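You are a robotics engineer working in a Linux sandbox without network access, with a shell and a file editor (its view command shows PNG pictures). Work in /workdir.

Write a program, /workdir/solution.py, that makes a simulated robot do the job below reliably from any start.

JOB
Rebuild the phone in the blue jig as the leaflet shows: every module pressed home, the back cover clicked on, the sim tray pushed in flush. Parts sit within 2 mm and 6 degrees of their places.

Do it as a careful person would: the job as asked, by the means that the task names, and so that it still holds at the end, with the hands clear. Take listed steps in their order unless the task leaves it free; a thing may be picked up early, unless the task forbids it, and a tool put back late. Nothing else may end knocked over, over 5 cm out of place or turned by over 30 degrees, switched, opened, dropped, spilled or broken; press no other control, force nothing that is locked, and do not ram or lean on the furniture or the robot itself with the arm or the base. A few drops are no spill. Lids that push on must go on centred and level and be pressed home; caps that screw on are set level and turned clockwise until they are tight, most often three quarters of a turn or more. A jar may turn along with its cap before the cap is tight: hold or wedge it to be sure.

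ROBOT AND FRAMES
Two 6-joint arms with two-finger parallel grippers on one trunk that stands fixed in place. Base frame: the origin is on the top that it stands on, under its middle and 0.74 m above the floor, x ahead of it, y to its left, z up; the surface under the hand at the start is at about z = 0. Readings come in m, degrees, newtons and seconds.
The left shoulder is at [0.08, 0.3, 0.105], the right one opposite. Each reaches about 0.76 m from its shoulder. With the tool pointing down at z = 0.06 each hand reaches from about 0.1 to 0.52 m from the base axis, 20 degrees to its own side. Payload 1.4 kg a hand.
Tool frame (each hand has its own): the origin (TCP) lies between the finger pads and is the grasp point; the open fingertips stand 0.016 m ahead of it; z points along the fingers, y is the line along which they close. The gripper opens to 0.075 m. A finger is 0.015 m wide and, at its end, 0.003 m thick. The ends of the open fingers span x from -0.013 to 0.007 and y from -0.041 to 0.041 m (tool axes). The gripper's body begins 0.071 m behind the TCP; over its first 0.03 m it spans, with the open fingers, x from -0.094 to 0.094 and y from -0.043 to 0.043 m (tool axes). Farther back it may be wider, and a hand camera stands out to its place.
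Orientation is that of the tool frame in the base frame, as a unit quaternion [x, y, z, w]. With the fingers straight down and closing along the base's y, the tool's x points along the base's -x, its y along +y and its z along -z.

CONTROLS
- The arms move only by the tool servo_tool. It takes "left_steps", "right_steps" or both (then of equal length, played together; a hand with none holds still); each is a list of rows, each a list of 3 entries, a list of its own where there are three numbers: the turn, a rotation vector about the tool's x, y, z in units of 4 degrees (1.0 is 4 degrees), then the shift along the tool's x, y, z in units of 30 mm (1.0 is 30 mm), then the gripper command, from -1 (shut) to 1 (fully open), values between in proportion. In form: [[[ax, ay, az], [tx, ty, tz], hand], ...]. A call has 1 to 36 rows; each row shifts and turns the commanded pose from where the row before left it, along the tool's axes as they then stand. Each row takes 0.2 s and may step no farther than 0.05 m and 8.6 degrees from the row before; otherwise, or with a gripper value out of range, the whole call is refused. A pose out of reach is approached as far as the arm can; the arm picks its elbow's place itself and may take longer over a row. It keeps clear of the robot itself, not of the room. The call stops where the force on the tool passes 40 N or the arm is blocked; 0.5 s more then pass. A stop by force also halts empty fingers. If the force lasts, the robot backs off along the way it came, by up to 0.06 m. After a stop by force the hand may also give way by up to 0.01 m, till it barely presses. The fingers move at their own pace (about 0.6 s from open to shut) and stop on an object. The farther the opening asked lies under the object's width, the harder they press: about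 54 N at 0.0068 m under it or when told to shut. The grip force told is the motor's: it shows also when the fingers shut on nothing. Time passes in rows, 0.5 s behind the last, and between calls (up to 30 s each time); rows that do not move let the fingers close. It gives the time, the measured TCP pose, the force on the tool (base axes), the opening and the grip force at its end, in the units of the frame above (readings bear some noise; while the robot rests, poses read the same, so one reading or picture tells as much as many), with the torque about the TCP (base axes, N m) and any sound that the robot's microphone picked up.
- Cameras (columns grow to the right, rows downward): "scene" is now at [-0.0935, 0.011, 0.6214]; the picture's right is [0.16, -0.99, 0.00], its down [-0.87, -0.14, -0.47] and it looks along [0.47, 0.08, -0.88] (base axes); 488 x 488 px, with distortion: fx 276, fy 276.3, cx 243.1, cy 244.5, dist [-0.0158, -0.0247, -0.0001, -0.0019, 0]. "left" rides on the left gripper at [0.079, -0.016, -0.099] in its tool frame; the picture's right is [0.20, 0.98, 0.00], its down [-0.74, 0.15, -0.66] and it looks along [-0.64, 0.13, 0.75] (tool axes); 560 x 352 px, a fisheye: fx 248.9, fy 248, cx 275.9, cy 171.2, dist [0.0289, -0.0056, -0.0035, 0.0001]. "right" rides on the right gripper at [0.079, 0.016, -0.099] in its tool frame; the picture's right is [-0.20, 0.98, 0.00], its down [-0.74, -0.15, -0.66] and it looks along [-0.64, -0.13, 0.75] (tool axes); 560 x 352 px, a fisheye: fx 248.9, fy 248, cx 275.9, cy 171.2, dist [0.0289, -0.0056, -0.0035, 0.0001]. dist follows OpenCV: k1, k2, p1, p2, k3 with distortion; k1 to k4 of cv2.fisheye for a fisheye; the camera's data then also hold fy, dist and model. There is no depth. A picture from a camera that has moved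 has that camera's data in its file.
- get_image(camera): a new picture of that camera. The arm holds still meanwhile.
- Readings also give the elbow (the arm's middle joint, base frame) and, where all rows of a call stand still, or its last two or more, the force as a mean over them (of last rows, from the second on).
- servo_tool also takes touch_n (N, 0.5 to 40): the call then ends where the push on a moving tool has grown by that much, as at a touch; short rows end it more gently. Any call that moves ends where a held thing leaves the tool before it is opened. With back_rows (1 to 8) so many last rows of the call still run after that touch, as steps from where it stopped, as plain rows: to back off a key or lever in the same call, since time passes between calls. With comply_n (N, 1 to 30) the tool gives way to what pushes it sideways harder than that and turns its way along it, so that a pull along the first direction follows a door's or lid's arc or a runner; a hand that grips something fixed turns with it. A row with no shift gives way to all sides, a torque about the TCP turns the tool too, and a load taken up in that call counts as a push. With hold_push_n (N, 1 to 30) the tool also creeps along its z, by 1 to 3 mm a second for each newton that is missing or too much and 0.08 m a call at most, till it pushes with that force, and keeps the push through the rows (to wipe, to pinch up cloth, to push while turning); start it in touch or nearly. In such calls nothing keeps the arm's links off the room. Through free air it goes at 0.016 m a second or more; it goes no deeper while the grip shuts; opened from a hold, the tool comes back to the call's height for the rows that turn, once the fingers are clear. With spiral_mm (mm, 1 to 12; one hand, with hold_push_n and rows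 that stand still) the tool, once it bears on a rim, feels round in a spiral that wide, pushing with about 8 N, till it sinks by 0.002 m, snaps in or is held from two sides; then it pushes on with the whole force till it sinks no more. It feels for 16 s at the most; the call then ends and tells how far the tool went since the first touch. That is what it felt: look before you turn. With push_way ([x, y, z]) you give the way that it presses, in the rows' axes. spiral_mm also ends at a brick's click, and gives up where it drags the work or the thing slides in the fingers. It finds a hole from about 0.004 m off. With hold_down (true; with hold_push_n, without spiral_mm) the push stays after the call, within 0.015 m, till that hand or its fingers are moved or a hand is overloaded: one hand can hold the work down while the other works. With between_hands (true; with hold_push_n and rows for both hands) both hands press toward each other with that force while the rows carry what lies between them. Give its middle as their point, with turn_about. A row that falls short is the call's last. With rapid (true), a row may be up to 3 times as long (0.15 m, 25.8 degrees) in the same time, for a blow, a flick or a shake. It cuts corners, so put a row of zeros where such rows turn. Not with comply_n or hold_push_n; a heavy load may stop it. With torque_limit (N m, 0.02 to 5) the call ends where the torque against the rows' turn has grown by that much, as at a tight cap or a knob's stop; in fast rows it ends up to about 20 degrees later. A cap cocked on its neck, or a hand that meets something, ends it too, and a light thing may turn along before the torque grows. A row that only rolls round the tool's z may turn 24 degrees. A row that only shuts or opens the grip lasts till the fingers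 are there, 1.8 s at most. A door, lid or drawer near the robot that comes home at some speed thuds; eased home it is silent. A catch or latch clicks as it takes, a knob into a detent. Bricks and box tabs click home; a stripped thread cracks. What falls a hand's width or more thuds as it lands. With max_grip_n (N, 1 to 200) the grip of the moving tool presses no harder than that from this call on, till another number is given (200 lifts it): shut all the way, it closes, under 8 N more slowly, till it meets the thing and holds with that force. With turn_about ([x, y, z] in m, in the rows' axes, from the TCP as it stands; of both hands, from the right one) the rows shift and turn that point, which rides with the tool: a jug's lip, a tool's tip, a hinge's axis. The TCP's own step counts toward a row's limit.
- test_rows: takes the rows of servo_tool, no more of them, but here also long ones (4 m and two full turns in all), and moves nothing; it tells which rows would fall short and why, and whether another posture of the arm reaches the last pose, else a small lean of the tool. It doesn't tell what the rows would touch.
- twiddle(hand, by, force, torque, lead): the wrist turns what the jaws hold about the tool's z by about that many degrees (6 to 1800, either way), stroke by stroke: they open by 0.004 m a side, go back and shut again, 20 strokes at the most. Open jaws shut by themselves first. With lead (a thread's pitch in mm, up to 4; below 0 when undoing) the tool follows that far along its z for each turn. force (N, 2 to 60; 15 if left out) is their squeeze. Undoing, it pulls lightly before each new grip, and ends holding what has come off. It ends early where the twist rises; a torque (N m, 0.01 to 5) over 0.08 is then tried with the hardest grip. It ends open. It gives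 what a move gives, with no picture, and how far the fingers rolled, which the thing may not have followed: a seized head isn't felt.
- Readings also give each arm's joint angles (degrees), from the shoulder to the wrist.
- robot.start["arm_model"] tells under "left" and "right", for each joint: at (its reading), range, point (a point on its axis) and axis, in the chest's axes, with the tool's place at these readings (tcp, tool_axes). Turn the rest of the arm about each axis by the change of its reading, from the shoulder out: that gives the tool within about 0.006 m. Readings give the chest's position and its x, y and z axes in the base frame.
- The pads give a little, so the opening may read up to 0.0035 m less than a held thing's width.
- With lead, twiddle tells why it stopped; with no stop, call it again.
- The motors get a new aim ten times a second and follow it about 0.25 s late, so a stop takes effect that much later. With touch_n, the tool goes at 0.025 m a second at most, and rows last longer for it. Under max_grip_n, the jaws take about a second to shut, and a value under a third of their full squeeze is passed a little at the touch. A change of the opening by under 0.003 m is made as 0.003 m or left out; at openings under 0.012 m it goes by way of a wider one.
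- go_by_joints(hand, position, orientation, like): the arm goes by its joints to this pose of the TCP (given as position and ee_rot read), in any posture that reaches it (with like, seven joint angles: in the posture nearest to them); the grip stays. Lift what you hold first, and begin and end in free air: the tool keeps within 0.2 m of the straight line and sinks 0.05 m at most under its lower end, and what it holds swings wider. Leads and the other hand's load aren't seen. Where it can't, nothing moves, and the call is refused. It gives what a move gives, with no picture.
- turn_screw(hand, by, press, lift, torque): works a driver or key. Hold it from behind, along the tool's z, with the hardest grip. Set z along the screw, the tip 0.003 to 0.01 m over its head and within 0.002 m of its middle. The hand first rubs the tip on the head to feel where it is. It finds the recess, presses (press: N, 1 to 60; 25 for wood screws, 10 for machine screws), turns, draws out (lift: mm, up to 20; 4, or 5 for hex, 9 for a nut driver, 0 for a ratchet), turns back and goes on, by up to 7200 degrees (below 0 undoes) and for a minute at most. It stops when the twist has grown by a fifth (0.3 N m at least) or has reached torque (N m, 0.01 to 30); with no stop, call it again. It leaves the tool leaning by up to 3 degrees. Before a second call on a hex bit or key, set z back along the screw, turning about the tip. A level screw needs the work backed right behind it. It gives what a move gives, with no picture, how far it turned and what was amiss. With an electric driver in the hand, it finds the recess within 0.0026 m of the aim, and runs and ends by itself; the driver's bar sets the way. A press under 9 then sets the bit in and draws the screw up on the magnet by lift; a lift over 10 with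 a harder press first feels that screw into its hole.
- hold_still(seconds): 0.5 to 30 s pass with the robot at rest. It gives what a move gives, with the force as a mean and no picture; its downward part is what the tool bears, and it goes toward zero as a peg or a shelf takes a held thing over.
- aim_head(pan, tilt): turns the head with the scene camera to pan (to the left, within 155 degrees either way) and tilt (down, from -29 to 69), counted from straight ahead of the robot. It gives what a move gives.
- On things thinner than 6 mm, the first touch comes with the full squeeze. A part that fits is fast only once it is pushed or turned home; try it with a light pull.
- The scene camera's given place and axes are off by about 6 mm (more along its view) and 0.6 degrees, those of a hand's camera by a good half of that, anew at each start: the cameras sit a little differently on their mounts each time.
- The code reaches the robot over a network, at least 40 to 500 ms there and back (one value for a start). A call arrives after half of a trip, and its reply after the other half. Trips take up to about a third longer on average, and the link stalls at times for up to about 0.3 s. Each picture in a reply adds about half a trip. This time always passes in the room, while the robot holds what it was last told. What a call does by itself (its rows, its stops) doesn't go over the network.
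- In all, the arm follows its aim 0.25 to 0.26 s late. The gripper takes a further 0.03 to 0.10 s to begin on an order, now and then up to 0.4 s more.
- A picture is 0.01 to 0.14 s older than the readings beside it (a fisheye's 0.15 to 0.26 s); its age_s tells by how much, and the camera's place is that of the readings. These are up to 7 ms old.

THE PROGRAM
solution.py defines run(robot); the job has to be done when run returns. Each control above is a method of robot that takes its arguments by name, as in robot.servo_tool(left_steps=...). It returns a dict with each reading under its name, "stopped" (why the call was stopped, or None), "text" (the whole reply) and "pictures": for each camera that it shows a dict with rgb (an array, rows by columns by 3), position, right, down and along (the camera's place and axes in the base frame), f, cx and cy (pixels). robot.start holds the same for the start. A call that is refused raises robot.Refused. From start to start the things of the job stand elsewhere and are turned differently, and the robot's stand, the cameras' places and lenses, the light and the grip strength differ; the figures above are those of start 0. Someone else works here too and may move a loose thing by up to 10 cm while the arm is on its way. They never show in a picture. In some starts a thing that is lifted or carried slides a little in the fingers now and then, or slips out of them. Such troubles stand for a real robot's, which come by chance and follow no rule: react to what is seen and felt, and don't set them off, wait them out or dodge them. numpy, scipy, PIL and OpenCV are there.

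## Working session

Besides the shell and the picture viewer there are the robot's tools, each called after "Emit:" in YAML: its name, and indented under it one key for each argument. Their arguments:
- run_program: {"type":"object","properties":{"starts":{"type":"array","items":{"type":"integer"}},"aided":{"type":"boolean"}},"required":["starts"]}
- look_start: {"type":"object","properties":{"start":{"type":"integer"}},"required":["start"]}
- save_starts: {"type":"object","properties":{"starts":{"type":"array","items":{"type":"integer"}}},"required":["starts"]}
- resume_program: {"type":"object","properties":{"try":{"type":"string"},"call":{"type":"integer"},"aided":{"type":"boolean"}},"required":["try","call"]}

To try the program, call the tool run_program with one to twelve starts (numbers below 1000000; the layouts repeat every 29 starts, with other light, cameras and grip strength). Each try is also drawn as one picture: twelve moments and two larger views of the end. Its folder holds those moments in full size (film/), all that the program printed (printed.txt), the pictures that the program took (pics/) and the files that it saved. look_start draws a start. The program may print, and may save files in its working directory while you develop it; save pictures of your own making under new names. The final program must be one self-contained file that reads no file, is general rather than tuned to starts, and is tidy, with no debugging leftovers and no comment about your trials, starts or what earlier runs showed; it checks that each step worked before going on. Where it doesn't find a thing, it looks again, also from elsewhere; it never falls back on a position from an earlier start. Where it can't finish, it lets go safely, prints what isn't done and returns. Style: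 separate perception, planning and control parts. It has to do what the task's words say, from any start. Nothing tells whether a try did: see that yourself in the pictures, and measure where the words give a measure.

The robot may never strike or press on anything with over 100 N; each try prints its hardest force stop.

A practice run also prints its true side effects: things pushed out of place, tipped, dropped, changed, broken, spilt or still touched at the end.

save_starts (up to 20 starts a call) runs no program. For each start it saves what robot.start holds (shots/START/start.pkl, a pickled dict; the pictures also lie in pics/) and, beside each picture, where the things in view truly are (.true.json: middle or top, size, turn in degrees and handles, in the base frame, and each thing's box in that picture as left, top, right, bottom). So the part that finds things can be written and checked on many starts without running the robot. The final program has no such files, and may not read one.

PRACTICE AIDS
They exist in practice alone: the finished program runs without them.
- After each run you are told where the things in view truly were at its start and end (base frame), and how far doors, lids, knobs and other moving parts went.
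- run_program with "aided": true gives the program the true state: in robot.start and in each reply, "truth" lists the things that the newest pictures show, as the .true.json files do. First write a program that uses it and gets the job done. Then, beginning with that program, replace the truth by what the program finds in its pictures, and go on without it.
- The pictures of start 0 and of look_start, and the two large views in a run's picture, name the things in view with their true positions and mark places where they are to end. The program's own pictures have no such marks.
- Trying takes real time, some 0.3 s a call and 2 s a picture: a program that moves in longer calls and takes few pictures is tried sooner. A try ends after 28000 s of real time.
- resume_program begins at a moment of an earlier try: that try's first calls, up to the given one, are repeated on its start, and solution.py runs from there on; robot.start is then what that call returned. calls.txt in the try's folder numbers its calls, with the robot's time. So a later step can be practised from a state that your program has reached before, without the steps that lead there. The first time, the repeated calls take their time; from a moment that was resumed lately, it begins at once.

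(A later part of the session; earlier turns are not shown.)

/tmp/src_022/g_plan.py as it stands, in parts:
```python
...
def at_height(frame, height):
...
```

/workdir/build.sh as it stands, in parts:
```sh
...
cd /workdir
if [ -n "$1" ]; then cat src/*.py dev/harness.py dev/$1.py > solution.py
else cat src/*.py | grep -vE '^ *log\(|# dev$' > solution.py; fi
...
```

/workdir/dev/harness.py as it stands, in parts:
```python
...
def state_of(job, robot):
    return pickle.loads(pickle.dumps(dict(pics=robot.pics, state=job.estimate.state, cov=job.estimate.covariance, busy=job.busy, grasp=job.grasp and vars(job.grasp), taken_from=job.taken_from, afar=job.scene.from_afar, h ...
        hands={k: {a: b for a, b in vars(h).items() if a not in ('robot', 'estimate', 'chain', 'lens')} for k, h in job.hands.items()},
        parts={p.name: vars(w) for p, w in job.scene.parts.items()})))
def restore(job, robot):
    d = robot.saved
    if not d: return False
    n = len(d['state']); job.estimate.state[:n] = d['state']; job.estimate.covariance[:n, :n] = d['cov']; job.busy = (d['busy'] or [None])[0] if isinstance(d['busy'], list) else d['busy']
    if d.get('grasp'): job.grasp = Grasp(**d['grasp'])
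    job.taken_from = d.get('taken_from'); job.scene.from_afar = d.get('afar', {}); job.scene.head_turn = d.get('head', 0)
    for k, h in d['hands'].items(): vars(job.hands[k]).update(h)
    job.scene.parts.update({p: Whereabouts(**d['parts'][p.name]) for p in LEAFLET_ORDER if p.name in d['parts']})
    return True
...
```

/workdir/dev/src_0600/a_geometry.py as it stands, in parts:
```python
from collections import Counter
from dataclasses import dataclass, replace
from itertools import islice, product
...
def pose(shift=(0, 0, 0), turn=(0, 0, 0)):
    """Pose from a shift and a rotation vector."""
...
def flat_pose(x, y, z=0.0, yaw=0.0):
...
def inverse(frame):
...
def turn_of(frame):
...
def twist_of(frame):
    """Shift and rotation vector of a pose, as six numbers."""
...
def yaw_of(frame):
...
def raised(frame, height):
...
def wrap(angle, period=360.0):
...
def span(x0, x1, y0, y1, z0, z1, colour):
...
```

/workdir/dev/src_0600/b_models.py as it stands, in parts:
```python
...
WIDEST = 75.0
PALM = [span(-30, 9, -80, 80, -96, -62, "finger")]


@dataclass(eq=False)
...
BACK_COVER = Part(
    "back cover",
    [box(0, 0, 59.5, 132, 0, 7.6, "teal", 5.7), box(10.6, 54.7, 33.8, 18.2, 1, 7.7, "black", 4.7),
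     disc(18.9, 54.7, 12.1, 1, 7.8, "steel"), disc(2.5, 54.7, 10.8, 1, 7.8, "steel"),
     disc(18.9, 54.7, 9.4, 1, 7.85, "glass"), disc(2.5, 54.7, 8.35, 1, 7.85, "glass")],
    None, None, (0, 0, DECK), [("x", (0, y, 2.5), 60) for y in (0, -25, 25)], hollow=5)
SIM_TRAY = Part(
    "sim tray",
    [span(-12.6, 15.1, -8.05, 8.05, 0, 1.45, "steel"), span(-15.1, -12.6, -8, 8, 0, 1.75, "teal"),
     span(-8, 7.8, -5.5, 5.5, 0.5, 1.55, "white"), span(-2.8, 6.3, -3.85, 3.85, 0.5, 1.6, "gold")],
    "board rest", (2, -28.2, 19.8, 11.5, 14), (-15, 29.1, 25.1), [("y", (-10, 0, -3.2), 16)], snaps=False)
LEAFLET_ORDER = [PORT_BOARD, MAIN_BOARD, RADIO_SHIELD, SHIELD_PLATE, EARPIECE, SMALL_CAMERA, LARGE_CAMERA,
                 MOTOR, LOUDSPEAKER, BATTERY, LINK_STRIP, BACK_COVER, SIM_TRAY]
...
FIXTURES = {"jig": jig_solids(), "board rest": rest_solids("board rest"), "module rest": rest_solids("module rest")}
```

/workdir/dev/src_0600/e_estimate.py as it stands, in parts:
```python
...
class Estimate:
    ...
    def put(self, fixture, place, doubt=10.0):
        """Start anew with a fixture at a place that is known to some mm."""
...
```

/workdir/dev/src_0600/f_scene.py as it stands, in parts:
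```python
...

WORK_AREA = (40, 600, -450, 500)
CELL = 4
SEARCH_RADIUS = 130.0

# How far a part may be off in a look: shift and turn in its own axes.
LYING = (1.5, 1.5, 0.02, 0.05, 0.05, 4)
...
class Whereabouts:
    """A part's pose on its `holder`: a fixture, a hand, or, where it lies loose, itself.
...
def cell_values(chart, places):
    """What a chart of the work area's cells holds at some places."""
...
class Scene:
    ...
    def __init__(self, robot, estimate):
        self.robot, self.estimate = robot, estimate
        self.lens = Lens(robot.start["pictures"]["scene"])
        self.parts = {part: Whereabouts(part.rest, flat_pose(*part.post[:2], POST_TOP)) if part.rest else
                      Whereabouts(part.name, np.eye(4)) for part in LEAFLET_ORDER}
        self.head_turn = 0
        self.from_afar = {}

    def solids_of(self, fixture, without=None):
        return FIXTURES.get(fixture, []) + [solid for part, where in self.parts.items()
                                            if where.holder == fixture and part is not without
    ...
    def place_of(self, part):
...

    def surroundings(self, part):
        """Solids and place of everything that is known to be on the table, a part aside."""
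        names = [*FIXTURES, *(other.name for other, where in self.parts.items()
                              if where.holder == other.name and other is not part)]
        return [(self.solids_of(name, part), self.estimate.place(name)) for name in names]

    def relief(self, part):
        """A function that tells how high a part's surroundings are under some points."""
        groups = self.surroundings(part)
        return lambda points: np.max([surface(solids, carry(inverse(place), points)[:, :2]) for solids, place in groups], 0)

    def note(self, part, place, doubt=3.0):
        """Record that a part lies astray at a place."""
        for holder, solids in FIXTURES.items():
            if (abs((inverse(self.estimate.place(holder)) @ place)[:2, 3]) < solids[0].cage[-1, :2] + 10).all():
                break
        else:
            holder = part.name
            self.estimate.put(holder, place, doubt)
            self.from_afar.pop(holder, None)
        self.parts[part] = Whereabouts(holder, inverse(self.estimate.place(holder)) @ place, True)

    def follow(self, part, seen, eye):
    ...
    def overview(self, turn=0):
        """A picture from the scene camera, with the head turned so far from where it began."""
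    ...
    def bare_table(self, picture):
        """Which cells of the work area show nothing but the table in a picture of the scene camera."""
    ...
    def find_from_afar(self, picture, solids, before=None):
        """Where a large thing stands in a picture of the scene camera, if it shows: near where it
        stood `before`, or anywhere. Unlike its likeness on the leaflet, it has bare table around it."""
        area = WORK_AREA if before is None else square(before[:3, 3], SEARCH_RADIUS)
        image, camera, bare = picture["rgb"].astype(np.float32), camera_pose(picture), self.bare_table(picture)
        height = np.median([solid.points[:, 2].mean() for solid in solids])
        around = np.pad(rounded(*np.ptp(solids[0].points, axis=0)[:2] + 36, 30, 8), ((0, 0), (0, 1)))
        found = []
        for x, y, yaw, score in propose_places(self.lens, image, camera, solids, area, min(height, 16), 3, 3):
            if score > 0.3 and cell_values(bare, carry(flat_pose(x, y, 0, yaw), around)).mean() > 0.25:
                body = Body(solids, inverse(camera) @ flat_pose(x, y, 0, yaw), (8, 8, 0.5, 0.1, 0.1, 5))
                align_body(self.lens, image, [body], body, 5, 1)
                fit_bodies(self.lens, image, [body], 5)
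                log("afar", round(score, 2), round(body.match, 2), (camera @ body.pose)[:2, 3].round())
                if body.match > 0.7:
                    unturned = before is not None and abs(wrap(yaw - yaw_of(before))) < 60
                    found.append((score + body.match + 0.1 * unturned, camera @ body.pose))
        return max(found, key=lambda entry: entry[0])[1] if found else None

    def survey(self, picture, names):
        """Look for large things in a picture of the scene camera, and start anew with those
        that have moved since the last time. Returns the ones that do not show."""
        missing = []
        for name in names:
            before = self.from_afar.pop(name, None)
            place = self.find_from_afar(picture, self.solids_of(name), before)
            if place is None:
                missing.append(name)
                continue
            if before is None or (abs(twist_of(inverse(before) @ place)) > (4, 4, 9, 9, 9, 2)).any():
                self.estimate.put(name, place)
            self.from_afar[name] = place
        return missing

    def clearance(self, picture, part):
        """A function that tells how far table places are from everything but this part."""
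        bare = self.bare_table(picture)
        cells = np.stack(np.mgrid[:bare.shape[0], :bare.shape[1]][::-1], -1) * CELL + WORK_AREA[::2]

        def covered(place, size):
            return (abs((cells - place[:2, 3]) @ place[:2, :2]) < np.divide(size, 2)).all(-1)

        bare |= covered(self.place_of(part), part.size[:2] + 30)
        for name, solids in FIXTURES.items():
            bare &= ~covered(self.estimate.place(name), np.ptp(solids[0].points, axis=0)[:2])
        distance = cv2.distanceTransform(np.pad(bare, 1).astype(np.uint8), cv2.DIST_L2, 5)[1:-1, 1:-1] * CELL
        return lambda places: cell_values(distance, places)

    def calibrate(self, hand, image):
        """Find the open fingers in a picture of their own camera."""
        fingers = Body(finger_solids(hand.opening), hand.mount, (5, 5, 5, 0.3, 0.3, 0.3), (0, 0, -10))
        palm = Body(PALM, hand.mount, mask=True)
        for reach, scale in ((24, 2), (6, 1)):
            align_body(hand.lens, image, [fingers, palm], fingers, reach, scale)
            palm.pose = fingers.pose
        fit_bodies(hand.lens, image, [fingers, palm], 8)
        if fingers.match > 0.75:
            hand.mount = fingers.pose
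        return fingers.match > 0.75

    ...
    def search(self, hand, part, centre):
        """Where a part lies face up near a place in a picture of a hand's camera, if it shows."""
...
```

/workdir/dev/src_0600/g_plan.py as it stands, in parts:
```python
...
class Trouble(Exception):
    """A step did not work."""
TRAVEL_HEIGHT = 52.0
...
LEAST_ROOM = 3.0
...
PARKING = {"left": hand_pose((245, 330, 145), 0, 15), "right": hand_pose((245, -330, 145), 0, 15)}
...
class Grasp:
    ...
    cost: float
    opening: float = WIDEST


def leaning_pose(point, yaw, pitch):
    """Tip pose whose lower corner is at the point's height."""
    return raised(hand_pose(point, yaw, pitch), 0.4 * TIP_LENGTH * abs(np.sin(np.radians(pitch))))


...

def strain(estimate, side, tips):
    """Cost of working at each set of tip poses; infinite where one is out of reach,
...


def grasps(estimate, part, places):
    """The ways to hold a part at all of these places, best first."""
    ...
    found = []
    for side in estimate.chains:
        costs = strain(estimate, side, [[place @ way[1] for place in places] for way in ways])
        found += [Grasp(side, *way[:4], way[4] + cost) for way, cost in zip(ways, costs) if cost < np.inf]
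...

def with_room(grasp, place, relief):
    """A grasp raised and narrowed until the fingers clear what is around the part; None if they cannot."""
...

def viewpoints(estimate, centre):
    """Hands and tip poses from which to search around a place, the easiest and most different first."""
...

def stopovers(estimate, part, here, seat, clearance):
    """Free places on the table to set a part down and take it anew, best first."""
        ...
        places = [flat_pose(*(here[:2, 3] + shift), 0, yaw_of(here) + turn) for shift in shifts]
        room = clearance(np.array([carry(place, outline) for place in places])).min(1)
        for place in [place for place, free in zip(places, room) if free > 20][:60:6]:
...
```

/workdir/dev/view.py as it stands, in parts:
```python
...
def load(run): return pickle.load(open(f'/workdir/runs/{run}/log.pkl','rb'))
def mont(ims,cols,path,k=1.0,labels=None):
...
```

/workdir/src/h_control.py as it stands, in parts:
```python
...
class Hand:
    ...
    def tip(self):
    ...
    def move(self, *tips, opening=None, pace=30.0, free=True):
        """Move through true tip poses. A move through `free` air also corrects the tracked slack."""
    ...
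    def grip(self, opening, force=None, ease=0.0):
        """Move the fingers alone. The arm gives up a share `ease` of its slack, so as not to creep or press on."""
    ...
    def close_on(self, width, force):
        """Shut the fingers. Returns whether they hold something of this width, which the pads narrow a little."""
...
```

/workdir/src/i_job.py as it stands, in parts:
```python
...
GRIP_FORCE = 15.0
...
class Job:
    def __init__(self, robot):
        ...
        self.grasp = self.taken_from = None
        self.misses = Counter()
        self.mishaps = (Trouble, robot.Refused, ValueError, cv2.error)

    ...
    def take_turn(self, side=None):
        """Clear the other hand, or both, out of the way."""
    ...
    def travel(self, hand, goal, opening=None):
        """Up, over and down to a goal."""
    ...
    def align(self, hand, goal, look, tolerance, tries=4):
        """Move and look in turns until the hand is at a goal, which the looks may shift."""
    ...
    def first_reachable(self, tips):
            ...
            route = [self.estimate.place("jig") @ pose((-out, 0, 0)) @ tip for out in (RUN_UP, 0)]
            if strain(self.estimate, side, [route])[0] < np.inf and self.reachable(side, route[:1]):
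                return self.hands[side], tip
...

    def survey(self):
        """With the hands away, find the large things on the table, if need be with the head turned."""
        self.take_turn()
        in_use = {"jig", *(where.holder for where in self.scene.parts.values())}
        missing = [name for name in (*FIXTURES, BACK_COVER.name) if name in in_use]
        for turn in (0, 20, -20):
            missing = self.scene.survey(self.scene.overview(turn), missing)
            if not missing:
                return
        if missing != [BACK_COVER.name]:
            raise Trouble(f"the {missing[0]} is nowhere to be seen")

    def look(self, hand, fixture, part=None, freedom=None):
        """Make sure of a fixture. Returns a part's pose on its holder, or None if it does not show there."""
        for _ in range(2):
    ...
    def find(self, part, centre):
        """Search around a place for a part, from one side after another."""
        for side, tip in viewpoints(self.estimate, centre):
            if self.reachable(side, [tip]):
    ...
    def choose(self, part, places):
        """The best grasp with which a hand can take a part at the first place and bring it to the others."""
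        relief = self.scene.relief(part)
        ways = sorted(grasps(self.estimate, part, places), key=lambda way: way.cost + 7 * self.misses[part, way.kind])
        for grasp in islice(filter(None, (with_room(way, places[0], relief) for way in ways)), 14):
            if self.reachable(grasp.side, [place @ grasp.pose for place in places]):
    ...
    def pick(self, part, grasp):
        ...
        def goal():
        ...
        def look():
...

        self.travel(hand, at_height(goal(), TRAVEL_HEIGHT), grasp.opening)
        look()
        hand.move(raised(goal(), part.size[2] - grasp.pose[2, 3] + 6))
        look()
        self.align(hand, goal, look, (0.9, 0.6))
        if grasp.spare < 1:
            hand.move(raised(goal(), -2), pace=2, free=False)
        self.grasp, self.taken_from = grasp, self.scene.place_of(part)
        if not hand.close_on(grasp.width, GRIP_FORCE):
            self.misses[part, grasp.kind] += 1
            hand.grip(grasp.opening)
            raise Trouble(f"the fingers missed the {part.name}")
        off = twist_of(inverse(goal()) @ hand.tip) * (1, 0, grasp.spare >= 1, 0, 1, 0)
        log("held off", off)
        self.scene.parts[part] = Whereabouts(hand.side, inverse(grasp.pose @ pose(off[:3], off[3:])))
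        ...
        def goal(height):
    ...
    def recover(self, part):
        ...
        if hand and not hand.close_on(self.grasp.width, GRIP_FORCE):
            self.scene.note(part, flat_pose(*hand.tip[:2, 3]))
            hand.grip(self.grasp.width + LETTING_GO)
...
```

View /workdir/pics/a.png

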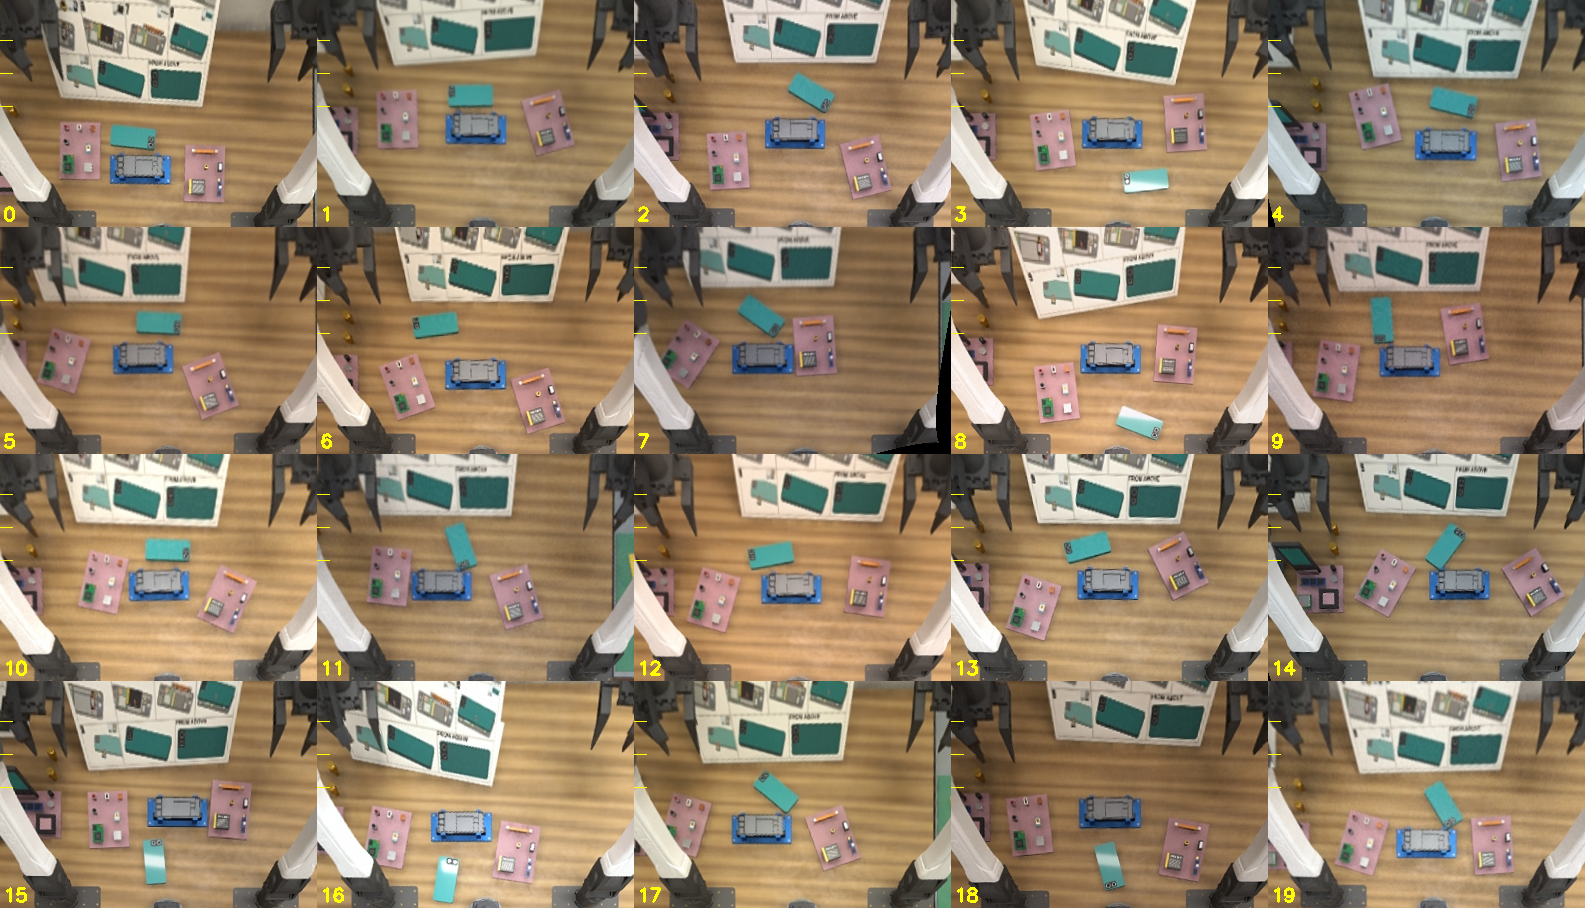

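```bash
cd /workdir
python - <<'E'
import re
p='src/f_scene.py'; s=open(p).read()
s=s.replace('''        self.from_afar = {}

''','''        self.from_afar = {}
        self.room = np.zeros((1, 1))

''',1)
s=s.replace('''    def note(self, part, place, doubt=3.0):
        """Record that a part lies astray at a place."""
        for holder, solids in FIXTURES.items():
            if (abs((inverse(self.estimate.place(holder)) @ place)[:2, 3]) < solids[0].cage[-1, :2] + 10).all():
                break
        else:
            holder = part.name
            self.estimate.put(holder, place, doubt)
            self.from_afar.pop(holder, None)
        self.parts[part] = Whereabouts(holder, inverse(self.estimate.place(holder)) @ place, True)
''','''    def note(self, part, place, holders=FIXTURES):
        """Record that a part lies astray at a place, on one of these fixtures or by itself."""
        for holder in holders:
            if (abs((inverse(self.estimate.place(holder)) @ place)[:2, 3]) < FIXTURES[holder][0].cage[-1, :2] + 10).all():
                break
        else:
            holder = part.name
            self.estimate.put(holder, place, 3.0)
            self.from_afar.pop(holder, None)
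        self.parts[part] = Whereabouts(holder, inverse(self.estimate.place(holder)) @ place, True)
''')
s=s.replace('''                if body.match > 0.7:
                    unturned = before is not None and abs(wrap(yaw - yaw_of(before))) < 60
                    found''','''                unturned = before is not None and abs(wrap(yaw - yaw_of(before))) < 60
                if body.match > (0.45 if unturned else 0.7):
                    found''')
old=s[s.index('    def clearance(self'):s.index('    def calibrate(self')]
new='''    def covered(self, holders, margin):
        """Which cells of the work area lie within a margin of these fixtures or loose parts."""
        cells = np.stack(np.meshgrid(np.arange(*WORK_AREA[:2], CELL), np.arange(*WORK_AREA[2:], CELL)), -1)
        places = [(self.estimate.place(name), self.solids_of(name)[0].cage[-1, :2]) for name in holders]
        return np.any([(abs((cells - place[:2, 3]) @ place[:2, :2]) < half + margin).all(-1) for place, half in places], 0)

    def chart(self, picture):
        """Note how far each cell is from the unknown things on the table; inside them it counts below zero."""
        known = self.bare_table(picture) | self.covered(self.from_afar, 15)
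        outside, inside = (cv2.distanceTransform(mask.astype(np.uint8), cv2.DIST_L2, 5) for mask in (known, ~known))
        self.room = (outside - inside) * CELL

    def skyline(self, places):
        """How high the unknown things may be at some places, if they are as steep as the leaflet."""
        return STEEPNESS * (8 - cell_values(self.room, places))

    def clearance(self, places):
        """How far table places are from the fixtures and from unknown things."""
        fixtures = cv2.distanceTransform(np.uint8(~self.covered(FIXTURES, 0)), cv2.DIST_L2, 5) * CELL
        return cell_values(np.pad(np.minimum(self.room, fixtures)[1:-1, 1:-1], 1), places)

'''
s=s.replace(old,new)
s=s.replace('''SEARCH_RADIUS = 130.0
''','''SEARCH_RADIUS = 130.0
STEEPNESS = 2.15
''')
s=s.replace("WORK_AREA = (40, 600, -450, 500)","WORK_AREA = (40, 640, -450, 500)")
open(p,'w').write(s)

p='src/g_plan.py'; s=open(p).read()
old=s[s.index('def strain('):s.index('def grasps(')]
new='''def strain(scene, side, tips):
    """Cost of working at each set of tip poses, for the arm and for the gripper's nearness to tall things.
    It is infinite where a pose is out of reach, at its own height or at that of travel."""
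    tips = np.array([[[tip, at_height(tip, max(TRAVEL_HEIGHT, tip[2, 3]))] for tip in row] for row in tips])
    angles = scene.estimate.angles(side, tips)
    room = scene.estimate.chains[side].room(angles).min((1, 2))
    stretch = np.nan_to_num(np.clip(85 - angles[..., 2], 0, None)).max((1, 2))
    body = (GRIPPER_BODY @ np.swapaxes(tips[:, :, 0, :3, :3], -1, -2)) + tips[:, :, :1, :3, 3]
    crowding = (scene.skyline(body) - body[..., 2]).clip(0, 100).max((1, 2))
    return np.where(room < LEAST_ROOM, np.inf, 0.15 * stretch + np.clip(8 - room, 0, None) + 0.3 * crowding)


'''
s=s.replace(old,new)
s=s.replace('def grasps(estimate,','def grasps(scene,').replace('for side in estimate.chains:','for side in PARKING:').replace('strain(estimate,','strain(scene,')
s=s.replace('def viewpoints(estimate,','def viewpoints(scene,').replace('for side in estimate.chains\n','for side in PARKING\n')
s=s.replace('def stopovers(estimate, part, here, seat, clearance)','def stopovers(scene, part, here, seat)').replace('room = clearance(','room = scene.clearance(').replace('grasps(estimate,','grasps(scene,')
open(p,'w').write(s)

p='src/b_models.py'; s=open(p).read()
s=s.replace('''PALM = [span(-30, 9, -80, 80, -96, -62, "finger")]
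''','''PALM = [span(-30, 9, -80, 80, -96, -62, "finger")]
GRIPPER_BODY = np.array([(x, y, -87.5) for x in (-94, 94) for y in (-43, 0, 43)] + [(-10, y, -70) for y in (-85, 85)])
''')
open(p,'w').write(s)

p='src/i_job.py'; s=open(p).read()
s=s.replace('strain(self.estimate,','strain(self.scene,').replace('grasps(self.estimate,','grasps(self.scene,').replace('viewpoints(self.estimate,','viewpoints(self.scene,')
s=s.replace('''            self.take_turn()
            clearance = self.scene.clearance(self.scene.overview(), part)
            for place in stopovers(self.estimate, part, here, seat, clearance)[:8]:''','''            for place in stopovers(self.scene, part, here, seat)[:8]:''')
s=s.replace('''            self.scene.note(part, flat_pose(*hand.tip[:2, 3]))''','''            self.scene.note(part, flat_pose(*hand.tip[:2, 3]), ())''')
old=s[s.index('        self.take_turn()\n        in_use'):s.index('    def look(self, hand, fixture')]
new='''        self.take_turn()
        in_use = {"jig", *(where.holder for where in self.scene.parts.values())}
        picture = self.scene.overview()
        missing = self.scene.survey(picture, [*FIXTURES, *{BACK_COVER.name} & in_use])
        for turn in (20, -20):
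            if in_use.intersection(missing):
                missing = self.scene.survey(self.scene.overview(turn), missing)
        self.scene.chart(picture)
        for name in in_use.intersection(missing, FIXTURES).difference(self.scene.from_afar):
            raise Trouble(f"the {name} is nowhere to be seen")

'''
s=s.replace(old,new)
open(p,'w').write(s)
p='src/f_scene.py'; s=open(p).read()
s=s.replace("before = self.from_afar.pop(name, None)","before = self.from_afar.get(name)")
open(p,'w').write(s)
E
cat dev/t40.py; cat dev/mock.py | head -60
```

```text
from core import *
import pickle
lay=pickle.load(open('/workdir/dev/layouts.pkl','rb'))
class R: pass
for n in map(int,sys.argv[1:]):
    r=R(); r.start=pickle.load(open(f'/workdir/shots/{n}/start.pkl','rb'))
    job=Job(r); LOGS.clear()
    miss=job.scene.survey(r.start['pictures']['scene'],[*FIXTURES,'back cover'])
    errs=[]
    for name in [*FIXTURES,'back cover']:
        t=[v for k,v in lay.items() if k[0]==n and name.replace("back ","") in k[1]][0]; P=job.estimate.place(name)
        errs.append('%s %.0f/%.0f'%(name[:3],np.linalg.norm(P[:2,3]-t[:2]),wrap(yaw_of(P)-t[2])))
        job.estimate.put(name,flat_pose(t[0],t[1],0,t[2]))
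    out=[]
    for part in LEAFLET_ORDER:
        here,seat=job.scene.place_of(part),job.seat(part)
        if part is SIM_TRAY: seat=seat@pose((-40,0,0))
        rel=job.scene.relief(part); g=next(filter(None,(with_room(w,here,rel) for w in grasps(job.estimate,part,[here,seat]))),None)
        if g is None: out.append(part.name[:4]+':NONE')
        elif g.kind or g.cost>6 or g.opening<g.width+8: out.append('%s:k%d c%.0f op%.0f sp%.1f'%(part.name[:7],g.kind,g.cost,g.opening-g.width,g.spare))
        job.scene.parts[part]=Whereabouts('jig',flat_pose(*part.seat))
    print(n,miss,errs,[[float(x[1]) for x in l[1]] for l in LOGS][3],out,flush=True)
"""Crude offline stand-in for the robot: perfect arms, my own renderer, no contact. usage: mock.py START [fast]"""
import sys, os, pickle, runpy, copy
import numpy as np
os.makedirs('/tmp/mock', exist_ok=True); os.chdir('/tmp/mock')
G = runpy.run_path('/workdir/solution.py'); G = G['run'].__globals__; globals().update({k: v for k, v in G.items() if not k.startswith('__')})
class Mock:
    class Refused(Exception): pass
    def __init__(s, n):
        s.start = st = pickle.load(open(f'/workdir/shots/{n}/start.pkl', 'rb')); lay = pickle.load(open('/workdir/dev/layouts.pkl', 'rb'))
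        s.fix = {f: flat_pose(*lay[n, f][:2], 0, lay[n, f][2]) for f in FIXTURES}
        s.parts = {p: s.fix[p.rest] @ flat_pose(*p.post[:2], POST_TOP) for p in LEAFLET_ORDER if p.rest}
        c = [v for k, v in lay.items() if k[0] == n and 'cover' in k[1]][0]; s.parts[BACK_COVER] = flat_pose(c[0], c[1], 0, c[2])
        s.ch = {h: Chain(st['arm_model'][h], st['chest position']) for h in ('left', 'right')}; s.T = {}; s.C = {}; s.link = {}; s.q = {}; s.op = {}; s.held = {}; s.lens = {}; s.mount = {}; s.clock = 0
        for h in s.ch:
            T = np.eye(4); T[:3, :3] = Rotation.from_quat(st[h + '_ee_rot']).as_matrix(); T[:3, 3] = np.array(st[h + '_position']) * 1000
            s.T[h] = T; s.C[h] = T; s.q[h] = s.ch[h].solve(T); s.link[h] = s.q[h].copy(); s.op[h] = 75; s.held[h] = None; s.lens[h] = Lens(st['pictures'][h])
            s.mount[h] = inverse(camera_pose(st['pictures'][h])) @ T @ TIP_IN_TOOL
            st['pictures'][h] = s.get_image(h)['pictures'][h]
    def reply(s, stopped=None, text=''):
        r = dict(stopped=stopped, text=text, clock=s.clock, heard='snap')
        for h in s.ch:
            q = np.zeros(7); q[s.ch[h].used] = s.q[h]
            r.update({h + '_position': s.T[h][:3, 3] / 1000, h + '_ee_rot': Rotation.from_matrix(s.T[h][:3, :3]).as_quat(), h + '_opening': s.op[h] / 1000, h + '_force': [0, 0, 0], h + '_grip_force': 0, h + '_joint angles': q})
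        return r
    def servo_tool(s, **k):
        h = 'left' if 'left_steps' in k else 'right'; rows = k[h + '_steps']; assert 1 <= len(rows) <= 36; s.clock += 0.8
        for turn, shift, g in rows:
            assert np.linalg.norm(turn) * 4 <= 8.6 and np.linalg.norm(shift) * 30 <= 50, (turn, shift)
            T = s.C[h] @ pose(np.array(shift) * 30, np.array(turn) * 4); q = s.ch[h].solve(T, s.q[h]); s.clock += 0.2
            if s.ch[h].room(q) < 0: print('OUT OF REACH', h, q); s.C[h] = s.T[h]; return s.reply(text='out of reach')
            tip = T @ TIP_IN_TOOL
            if 'touch_n' in k and tip[2, 3] < 31: s.C[h] = s.T[h]; return s.reply('touch', 'heard a click')
            s.C[h], want = T, (g + 1) * 37.5; b = np.array([.11, .3, .15, .1, .07, .08])
            s.q[h] = s.q[h].clip(q - b, q + b); s.link[h] = np.r_[np.clip(s.link[h][0], s.q[h][0] - .13, s.q[h][0] + .13), s.q[h][1:]]
            s.T[h] = s.ch[h].forward(s.q[h]); tip = s.ch[h].forward(s.link[h]) @ TIP_IN_TOOL
            if s.held[h] is None and want < s.op[h] - 1:
                for p, P in s.parts.items():
                    for axis, point, w in p.grips:
                        if np.linalg.norm(carry(inverse(P), tip[:3, 3]) - point) < 3 and want < w <= s.op[h] and abs(tip[:3, 1] @ P[:3, 'xy'.index(axis)]) > 0.9: s.held[h] = p, inverse(tip) @ P, w
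            if s.held[h] and want > s.held[h][2]:
                p = s.held[h][0]; s.held[h] = None; rel = inverse(s.fix['jig']) @ s.parts[p]
                if np.linalg.norm(rel[:2, 3] - p.seat[:2]) < 3: s.parts[p] = s.fix['jig'] @ flat_pose(*p.seat)
            s.op[h] = s.held[h][2] if s.held[h] else want
            if s.held[h]: s.parts[s.held[h][0]] = tip @ s.held[h][1]
        return s.reply()
    def test_rows(s, **k): return dict(text='every row is in reach', stopped=None)
    def get_image(s, camera):
        if camera == 'scene': return dict(pictures=dict(scene=s.start['pictures']['scene']), text='')
        V = s.mount[camera] @ inverse(s.ch[camera].forward(s.link[camera]) @ TIP_IN_TOOL); L = s.lens[camera]
        B = [Body(FIXTURES[f], V @ P) for f, P in s.fix.items()] + [Body(p.solids, V @ P) for p, P in s.parts.items()]
        B = [b for b in B if b.pose[2, 3] > 40] + [Body(finger_solids(s.op[camera]), s.mount[camera])]
        im = soften(Drawing(L, B, (slice(0, L.height), slice(0, L.width))).paint(), 0.7) + np.random.normal(0, 2, (L.height, L.width, 3))
        return dict(pictures={camera: dict(s.start['pictures'][camera], rgb=im.clip(0, 255).astype(np.uint8))}, text='')
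G['run'](Mock(int(sys.argv[1])))
```

```bash
cd /workdir && python - <<'E'
p='src/i_job.py'; s=open(p).read()
old=s[s.index('    def survey(self):'):s.index('    def look(self, hand, fixture')]
new='''    def survey(self):
        """With the hands away, find the large things on the table, if need be with the head turned."""
        self.take_turn()
        in_use = {"jig", *(where.holder for where in self.scene.parts.values())}
        picture = self.scene.overview()
        missing = self.scene.survey(picture, [name for name in (*FIXTURES, BACK_COVER.name) if name in in_use])
        for turn in (20, -20):
            missing = missing and self.scene.survey(self.scene.overview(turn), missing)
        self.scene.chart(picture)
        never_seen = [name for name in FIXTURES if name not in self.scene.from_afar]
        if never_seen:
            raise Trouble(f"the {never_seen[0]} is nowhere to be seen")

'''
s=s.replace(old,new)
open(p,'w').write(s)
p='src/f_scene.py'; s=open(p).read()
old=s[s.index('    def surroundings(self'):s.index('    def relief(self')]
new='''    def standing(self, part):
        """Names of the fixtures and of the parts that lie by themselves, one part aside."""
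        return [*FIXTURES, *(other.name for other, where in self.parts.items() if where.holder == other.name != part.name)]

    def surroundings(self, part):
        """Solids and place of everything that is known to be on the table, a part aside."""
        return [(self.solids_of(name, part), self.estimate.place(name)) for name in self.standing(part)]

'''
s=s.replace(old,new)
old=s[s.index('    def clearance(self'):s.index('    def calibrate(self')]
new='''    def clearance(self, part, places):
        """How far table places are from everything but a part."""
        free = (self.room > 0) & ~self.covered(self.standing(part), 0)
        return cell_values(cv2.distanceTransform(np.pad(np.uint8(free), 1), cv2.DIST_L2, 5)[1:-1, 1:-1] * CELL, places)

'''
s=s.replace(old,new)
open(p,'w').write(s)
p='src/g_plan.py'; s=open(p).read()
s=s.replace("room = scene.clearance(np","room = scene.clearance(part, np")
open(p,'w').write(s)
E
cat > dev/parked.py <<'E'
# collect one parked scene picture + start per layout from the runs
import pickle,glob,re,os
out={}
for f in sorted(glob.glob('/workdir/runs/0[2-9]*_start*/rec.pkl')):
    n=int(re.search(r'start(\d+)',f).group(1)); run=int(re.search(r'runs/(\d+)',f).group(1))
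    if run<24 or n%29 in out: continue
    d=pickle.load(open(f,'rb'))
    if d.get('first_pic'): continue
    pic=next((r['pictures']['scene'] for a,k,r in d['rec'] if a=='get_image' and k['camera']=='scene'),None)
    if pic: out[n%29]=(d['start'],pic)
print(sorted(out)); pickle.dump(out,open('/workdir/dev/parked.pkl','wb'))
E
cat > dev/t53.py <<'E'
from core import *
import pickle
P=pickle.load(open('/workdir/dev/parked.pkl','rb'))
class R: pass
out=[]
def desc(g): return 'NONE' if g is None else '%s k%d y%.0f p%.0f c%.0f'%(g.side[0],g.kind,yaw_of(g.pose @ pose(turn=(0, 180, 0))), -np.degrees(np.arcsin(g.pose[2, 0])),g.cost)
for n in range(20):
    r=R(); 
    if n in P: r.start,pic=P[n]
    else: r.start=pickle.load(open(f'/workdir/shots/{n}/start.pkl','rb')); pic=r.start['pictures']['scene']
    job=Job(r); S=job.scene; S.survey(pic,[*FIXTURES,'back cover']); S.chart(pic); room=S.room.copy(); msg=[]
    im=np.repeat(np.clip(-2.15*room,0,255)[...,None],3,2); im[S.covered(S.from_afar,0)]=(0,90,200)
    out.append(cv2.putText(np.ascontiguousarray(im.astype(np.uint8).transpose(1,0,2)[::-1,::-1]),str(n)+('p' if n in P else ''),(3,140),0,0.6,(255,255,0),2))
    for part in LEAFLET_ORDER:
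        here,seat=S.place_of(part),job.seat(part)
        if part is SIM_TRAY: seat=seat@pose((-40,0,0))
        rel=S.relief(part); gs=[]
        for S.room in (room*0+500,room): gs.append(next(filter(None,(with_room(w,here,rel) for w in grasps(S,part,[here,seat]))),None))
        if desc(gs[0])!=desc(gs[1]): msg.append('%s: %s -> %s'%(part.name[:9],*map(desc,gs)))
        S.parts[part]=Whereabouts('jig',flat_pose(*part.seat))
    print(n,n in P,msg,flush=True)
mont(out,5,'/workdir/pics/a.png',1)
E
cd dev && python parked.py && OMP_NUM_THREADS=1 python t53.py
```

```text
[1, 2, 3, 4, 6, 7, 10, 11, 12, 13, 14, 15, 16, 17, 18]Traceback (most recent call last):
  File "/workdir/dev/t53.py", line 11, in <module>
    job=Job(r); S=job.scene; S.survey(pic,[*FIXTURES,'back cover']); S.chart(pic); room=S.room.copy(); msg=[]
  File "/workdir/src/i_job.py", line 26, in __init__
    self.mishaps = (Trouble, robot.Refused, ValueError, cv2.error)
                             ^^^^^^^^^^^^^
AttributeError: 'R' object has no attribute 'Refused'
```

View /workdir/pics/a.png

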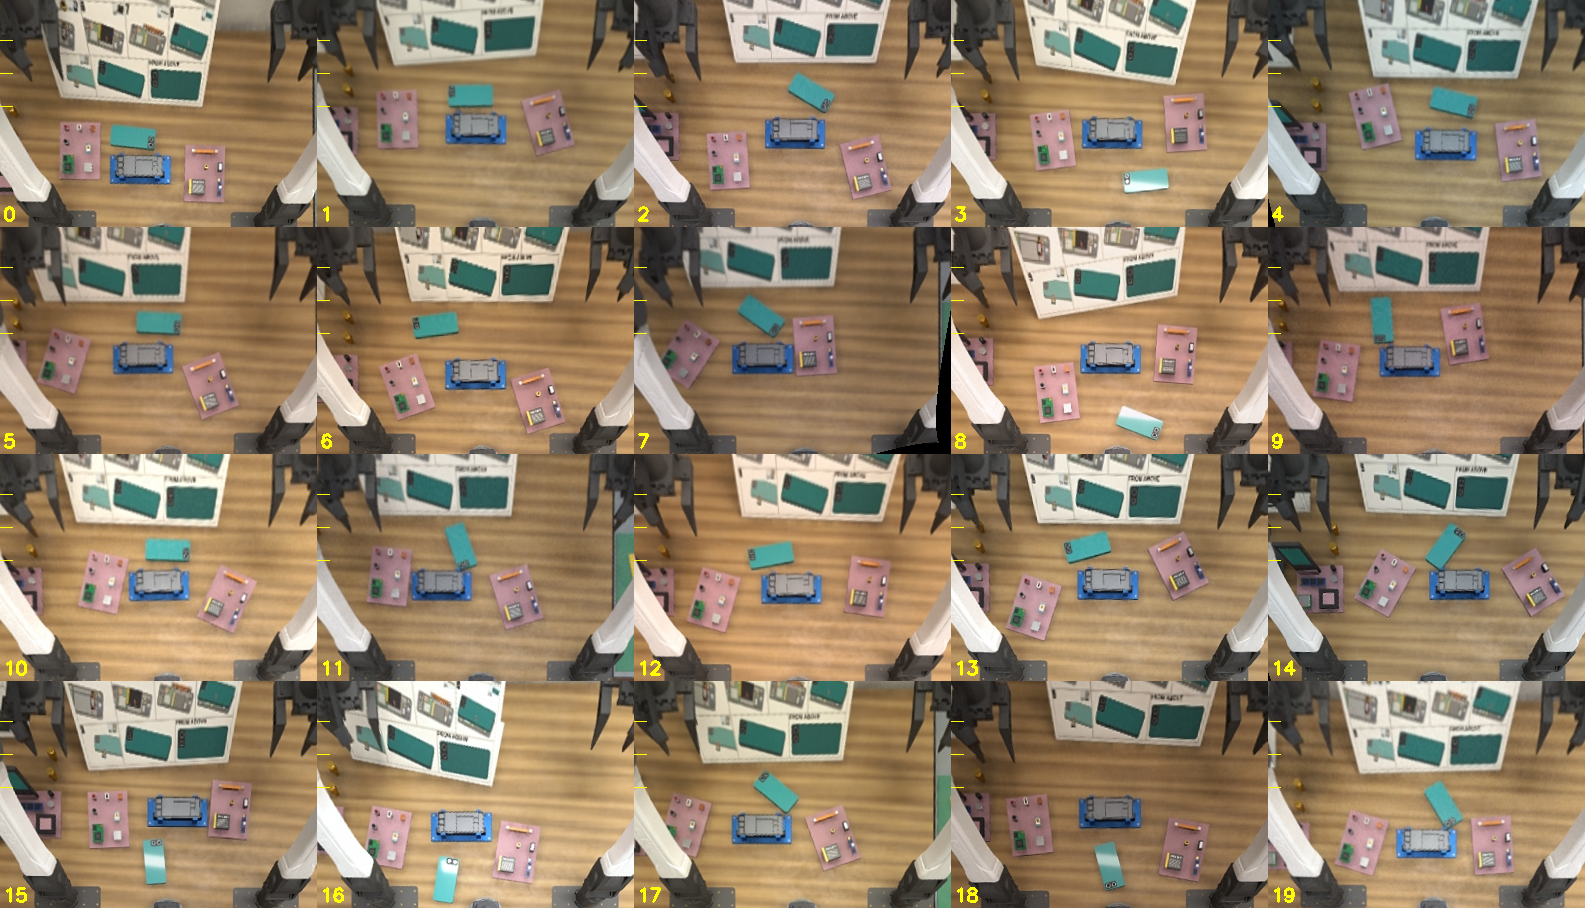

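```bash
cd /workdir/dev && sed -i 's/^class R: pass/class R: Refused=KeyError/' t53.py t40.py t41.py && OMP_NUM_THREADS=1 python t53.py
```

```text
0 False []
1 True []
2 True []
3 True []
4 True ['radio shi: l k0 y0 p0 c2 -> l k0 y0 p5 c5']
5 False []
6 True []
7 True []
8 False []
9 False ['main boar: l k0 y0 p0 c0 -> l k0 y0 p0 c2']
10 True []
11 True []
12 True []
13 True []
14 True []
15 True []
16 True ['main boar: l k0 y0 p0 c0 -> l k0 y0 p0 c1', 'sim tray: l k0 y0 p30 c0 -> l k0 y0 p20 c9']
17 True []
18 True ['port boar: r k0 y0 p0 c1 -> r k0 y0 p0 c2']
19 False ['sim tray: l k0 y0 p30 c0 -> l k0 y0 p20 c8']
```

```bash
cd /workdir && python - <<'E'
p='src/f_scene.py'; s=open(p).read()
s=s.replace('''        """How high the unknown things may be at some places, if they are as steep as the leaflet."""
        return STEEPNESS * (8 - cell_values(self.room, places))
''','''        """How high the unknown things beyond the arms' feet may be, if they are as steep as the leaflet."""
        return STEEPNESS * (12 - cell_values(self.room, places)) * (places[..., 0] > 300)
''')
open(p,'w').write(s)
p='src/i_job.py'; s=open(p).read()
old=s[s.index('        self.travel(hand, at_height(goal(), TRAVEL_HEIGHT), grasp.opening)'):s.index('        off = twist_of(')]
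new='''        self.travel(hand, at_height(goal(), TRAVEL_HEIGHT), grasp.opening)
        look()
        self.tried.append((part, grasp))
        hand.move(raised(goal(), part.size[2] - grasp.pose[2, 3] + 6))
        look()
        self.align(hand, goal, look, (0.9, 0.6))
        if grasp.spare < 1:
            hand.move(raised(goal(), -2), pace=2, free=False)
        self.grasp, self.taken_from = grasp, self.scene.place_of(part)
        if not hand.close_on(grasp.width, GRIP_FORCE):
            hand.grip(grasp.opening)
            raise Trouble(f"the fingers missed the {part.name}")
        self.tried.pop()
'''
s=s.replace(old,new)
s=s.replace("        self.misses = Counter()\n","        self.tried = []\n")
s=s.replace('''        relief = self.scene.relief(part)
        ways = sorted(grasps(self.scene, part, places), key=lambda way: way.cost + 7 * self.misses[part, way.kind])
''','''        relief, failed = self.scene.relief(part), [grasp for other, grasp in self.tried if other is part]
        ways = sorted(grasps(self.scene, part, places), key=lambda way: way.cost + sum(map(way.likeness, failed)))
''')
open(p,'w').write(s)
p='src/g_plan.py'; s=open(p).read()
s=s.replace('''    opening: float = WIDEST

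''','''    opening: float = WIDEST

    def likeness(self, other):
        """What it costs to try this after another one has failed."""
        return 4 * (self.kind == other.kind) + 6 * (np.linalg.norm(turn_of(inverse(self.pose) @ other.pose)) < 8)

''',1)
open(p,'w').write(s)
p='src/a_geometry.py'; s=open(p).read()
s=s.replace("from collections import Counter\n","")
open(p,'w').write(s)
p='dev/harness.py'; s=open(p).read()
s=s.replace("afar=job.scene.from_afar,","afar=job.scene.from_afar, room=job.scene.room,").replace("job.scene.head_turn = d.get('head', 0)","job.scene.head_turn = d.get('head', 0); job.scene.room = d.get('room', np.full((238, 150), 99.0))")
open(p,'w').write(s)
E
./build.sh exp12 && cd dev && OMP_NUM_THREADS=1 python t53.py | grep -v "\[\]"; OMP_NUM_THREADS=1 timeout 300 python mock.py 2; grep -cE "RESULT" /tmp/mock/log.txt; grep -E "TROUBLE|STOP" /tmp/mock/log.txt | head
```

```text
4 True ['radio shi: l k0 y0 p0 c2 -> l k0 y0 p5 c8']
Trouble with the sim tray: the sim tray does not go in flush
Trouble with the sim tray: the sim tray does not go in flush
Trouble with the sim tray: the sim tray does not go in flush
Trouble with the sim tray: the sim tray does not go in flush
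Trouble with the sim tray: the sim tray does not go in flush
Trouble with the sim tray: the sim tray does not go in flush
STOPPED the sim tray is still not in after 6 attempts
12
TROUBLE sim tray the sim tray does not go in flush
TROUBLE sim tray the sim tray does not go in flush
TROUBLE sim tray the sim tray does not go in flush
TROUBLE sim tray the sim tray does not go in flush
TROUBLE sim tray the sim tray does not go in flush
TROUBLE sim tray the sim tray does not go in flush
STOPPED the sim tray is still not in after 6 attempts
```

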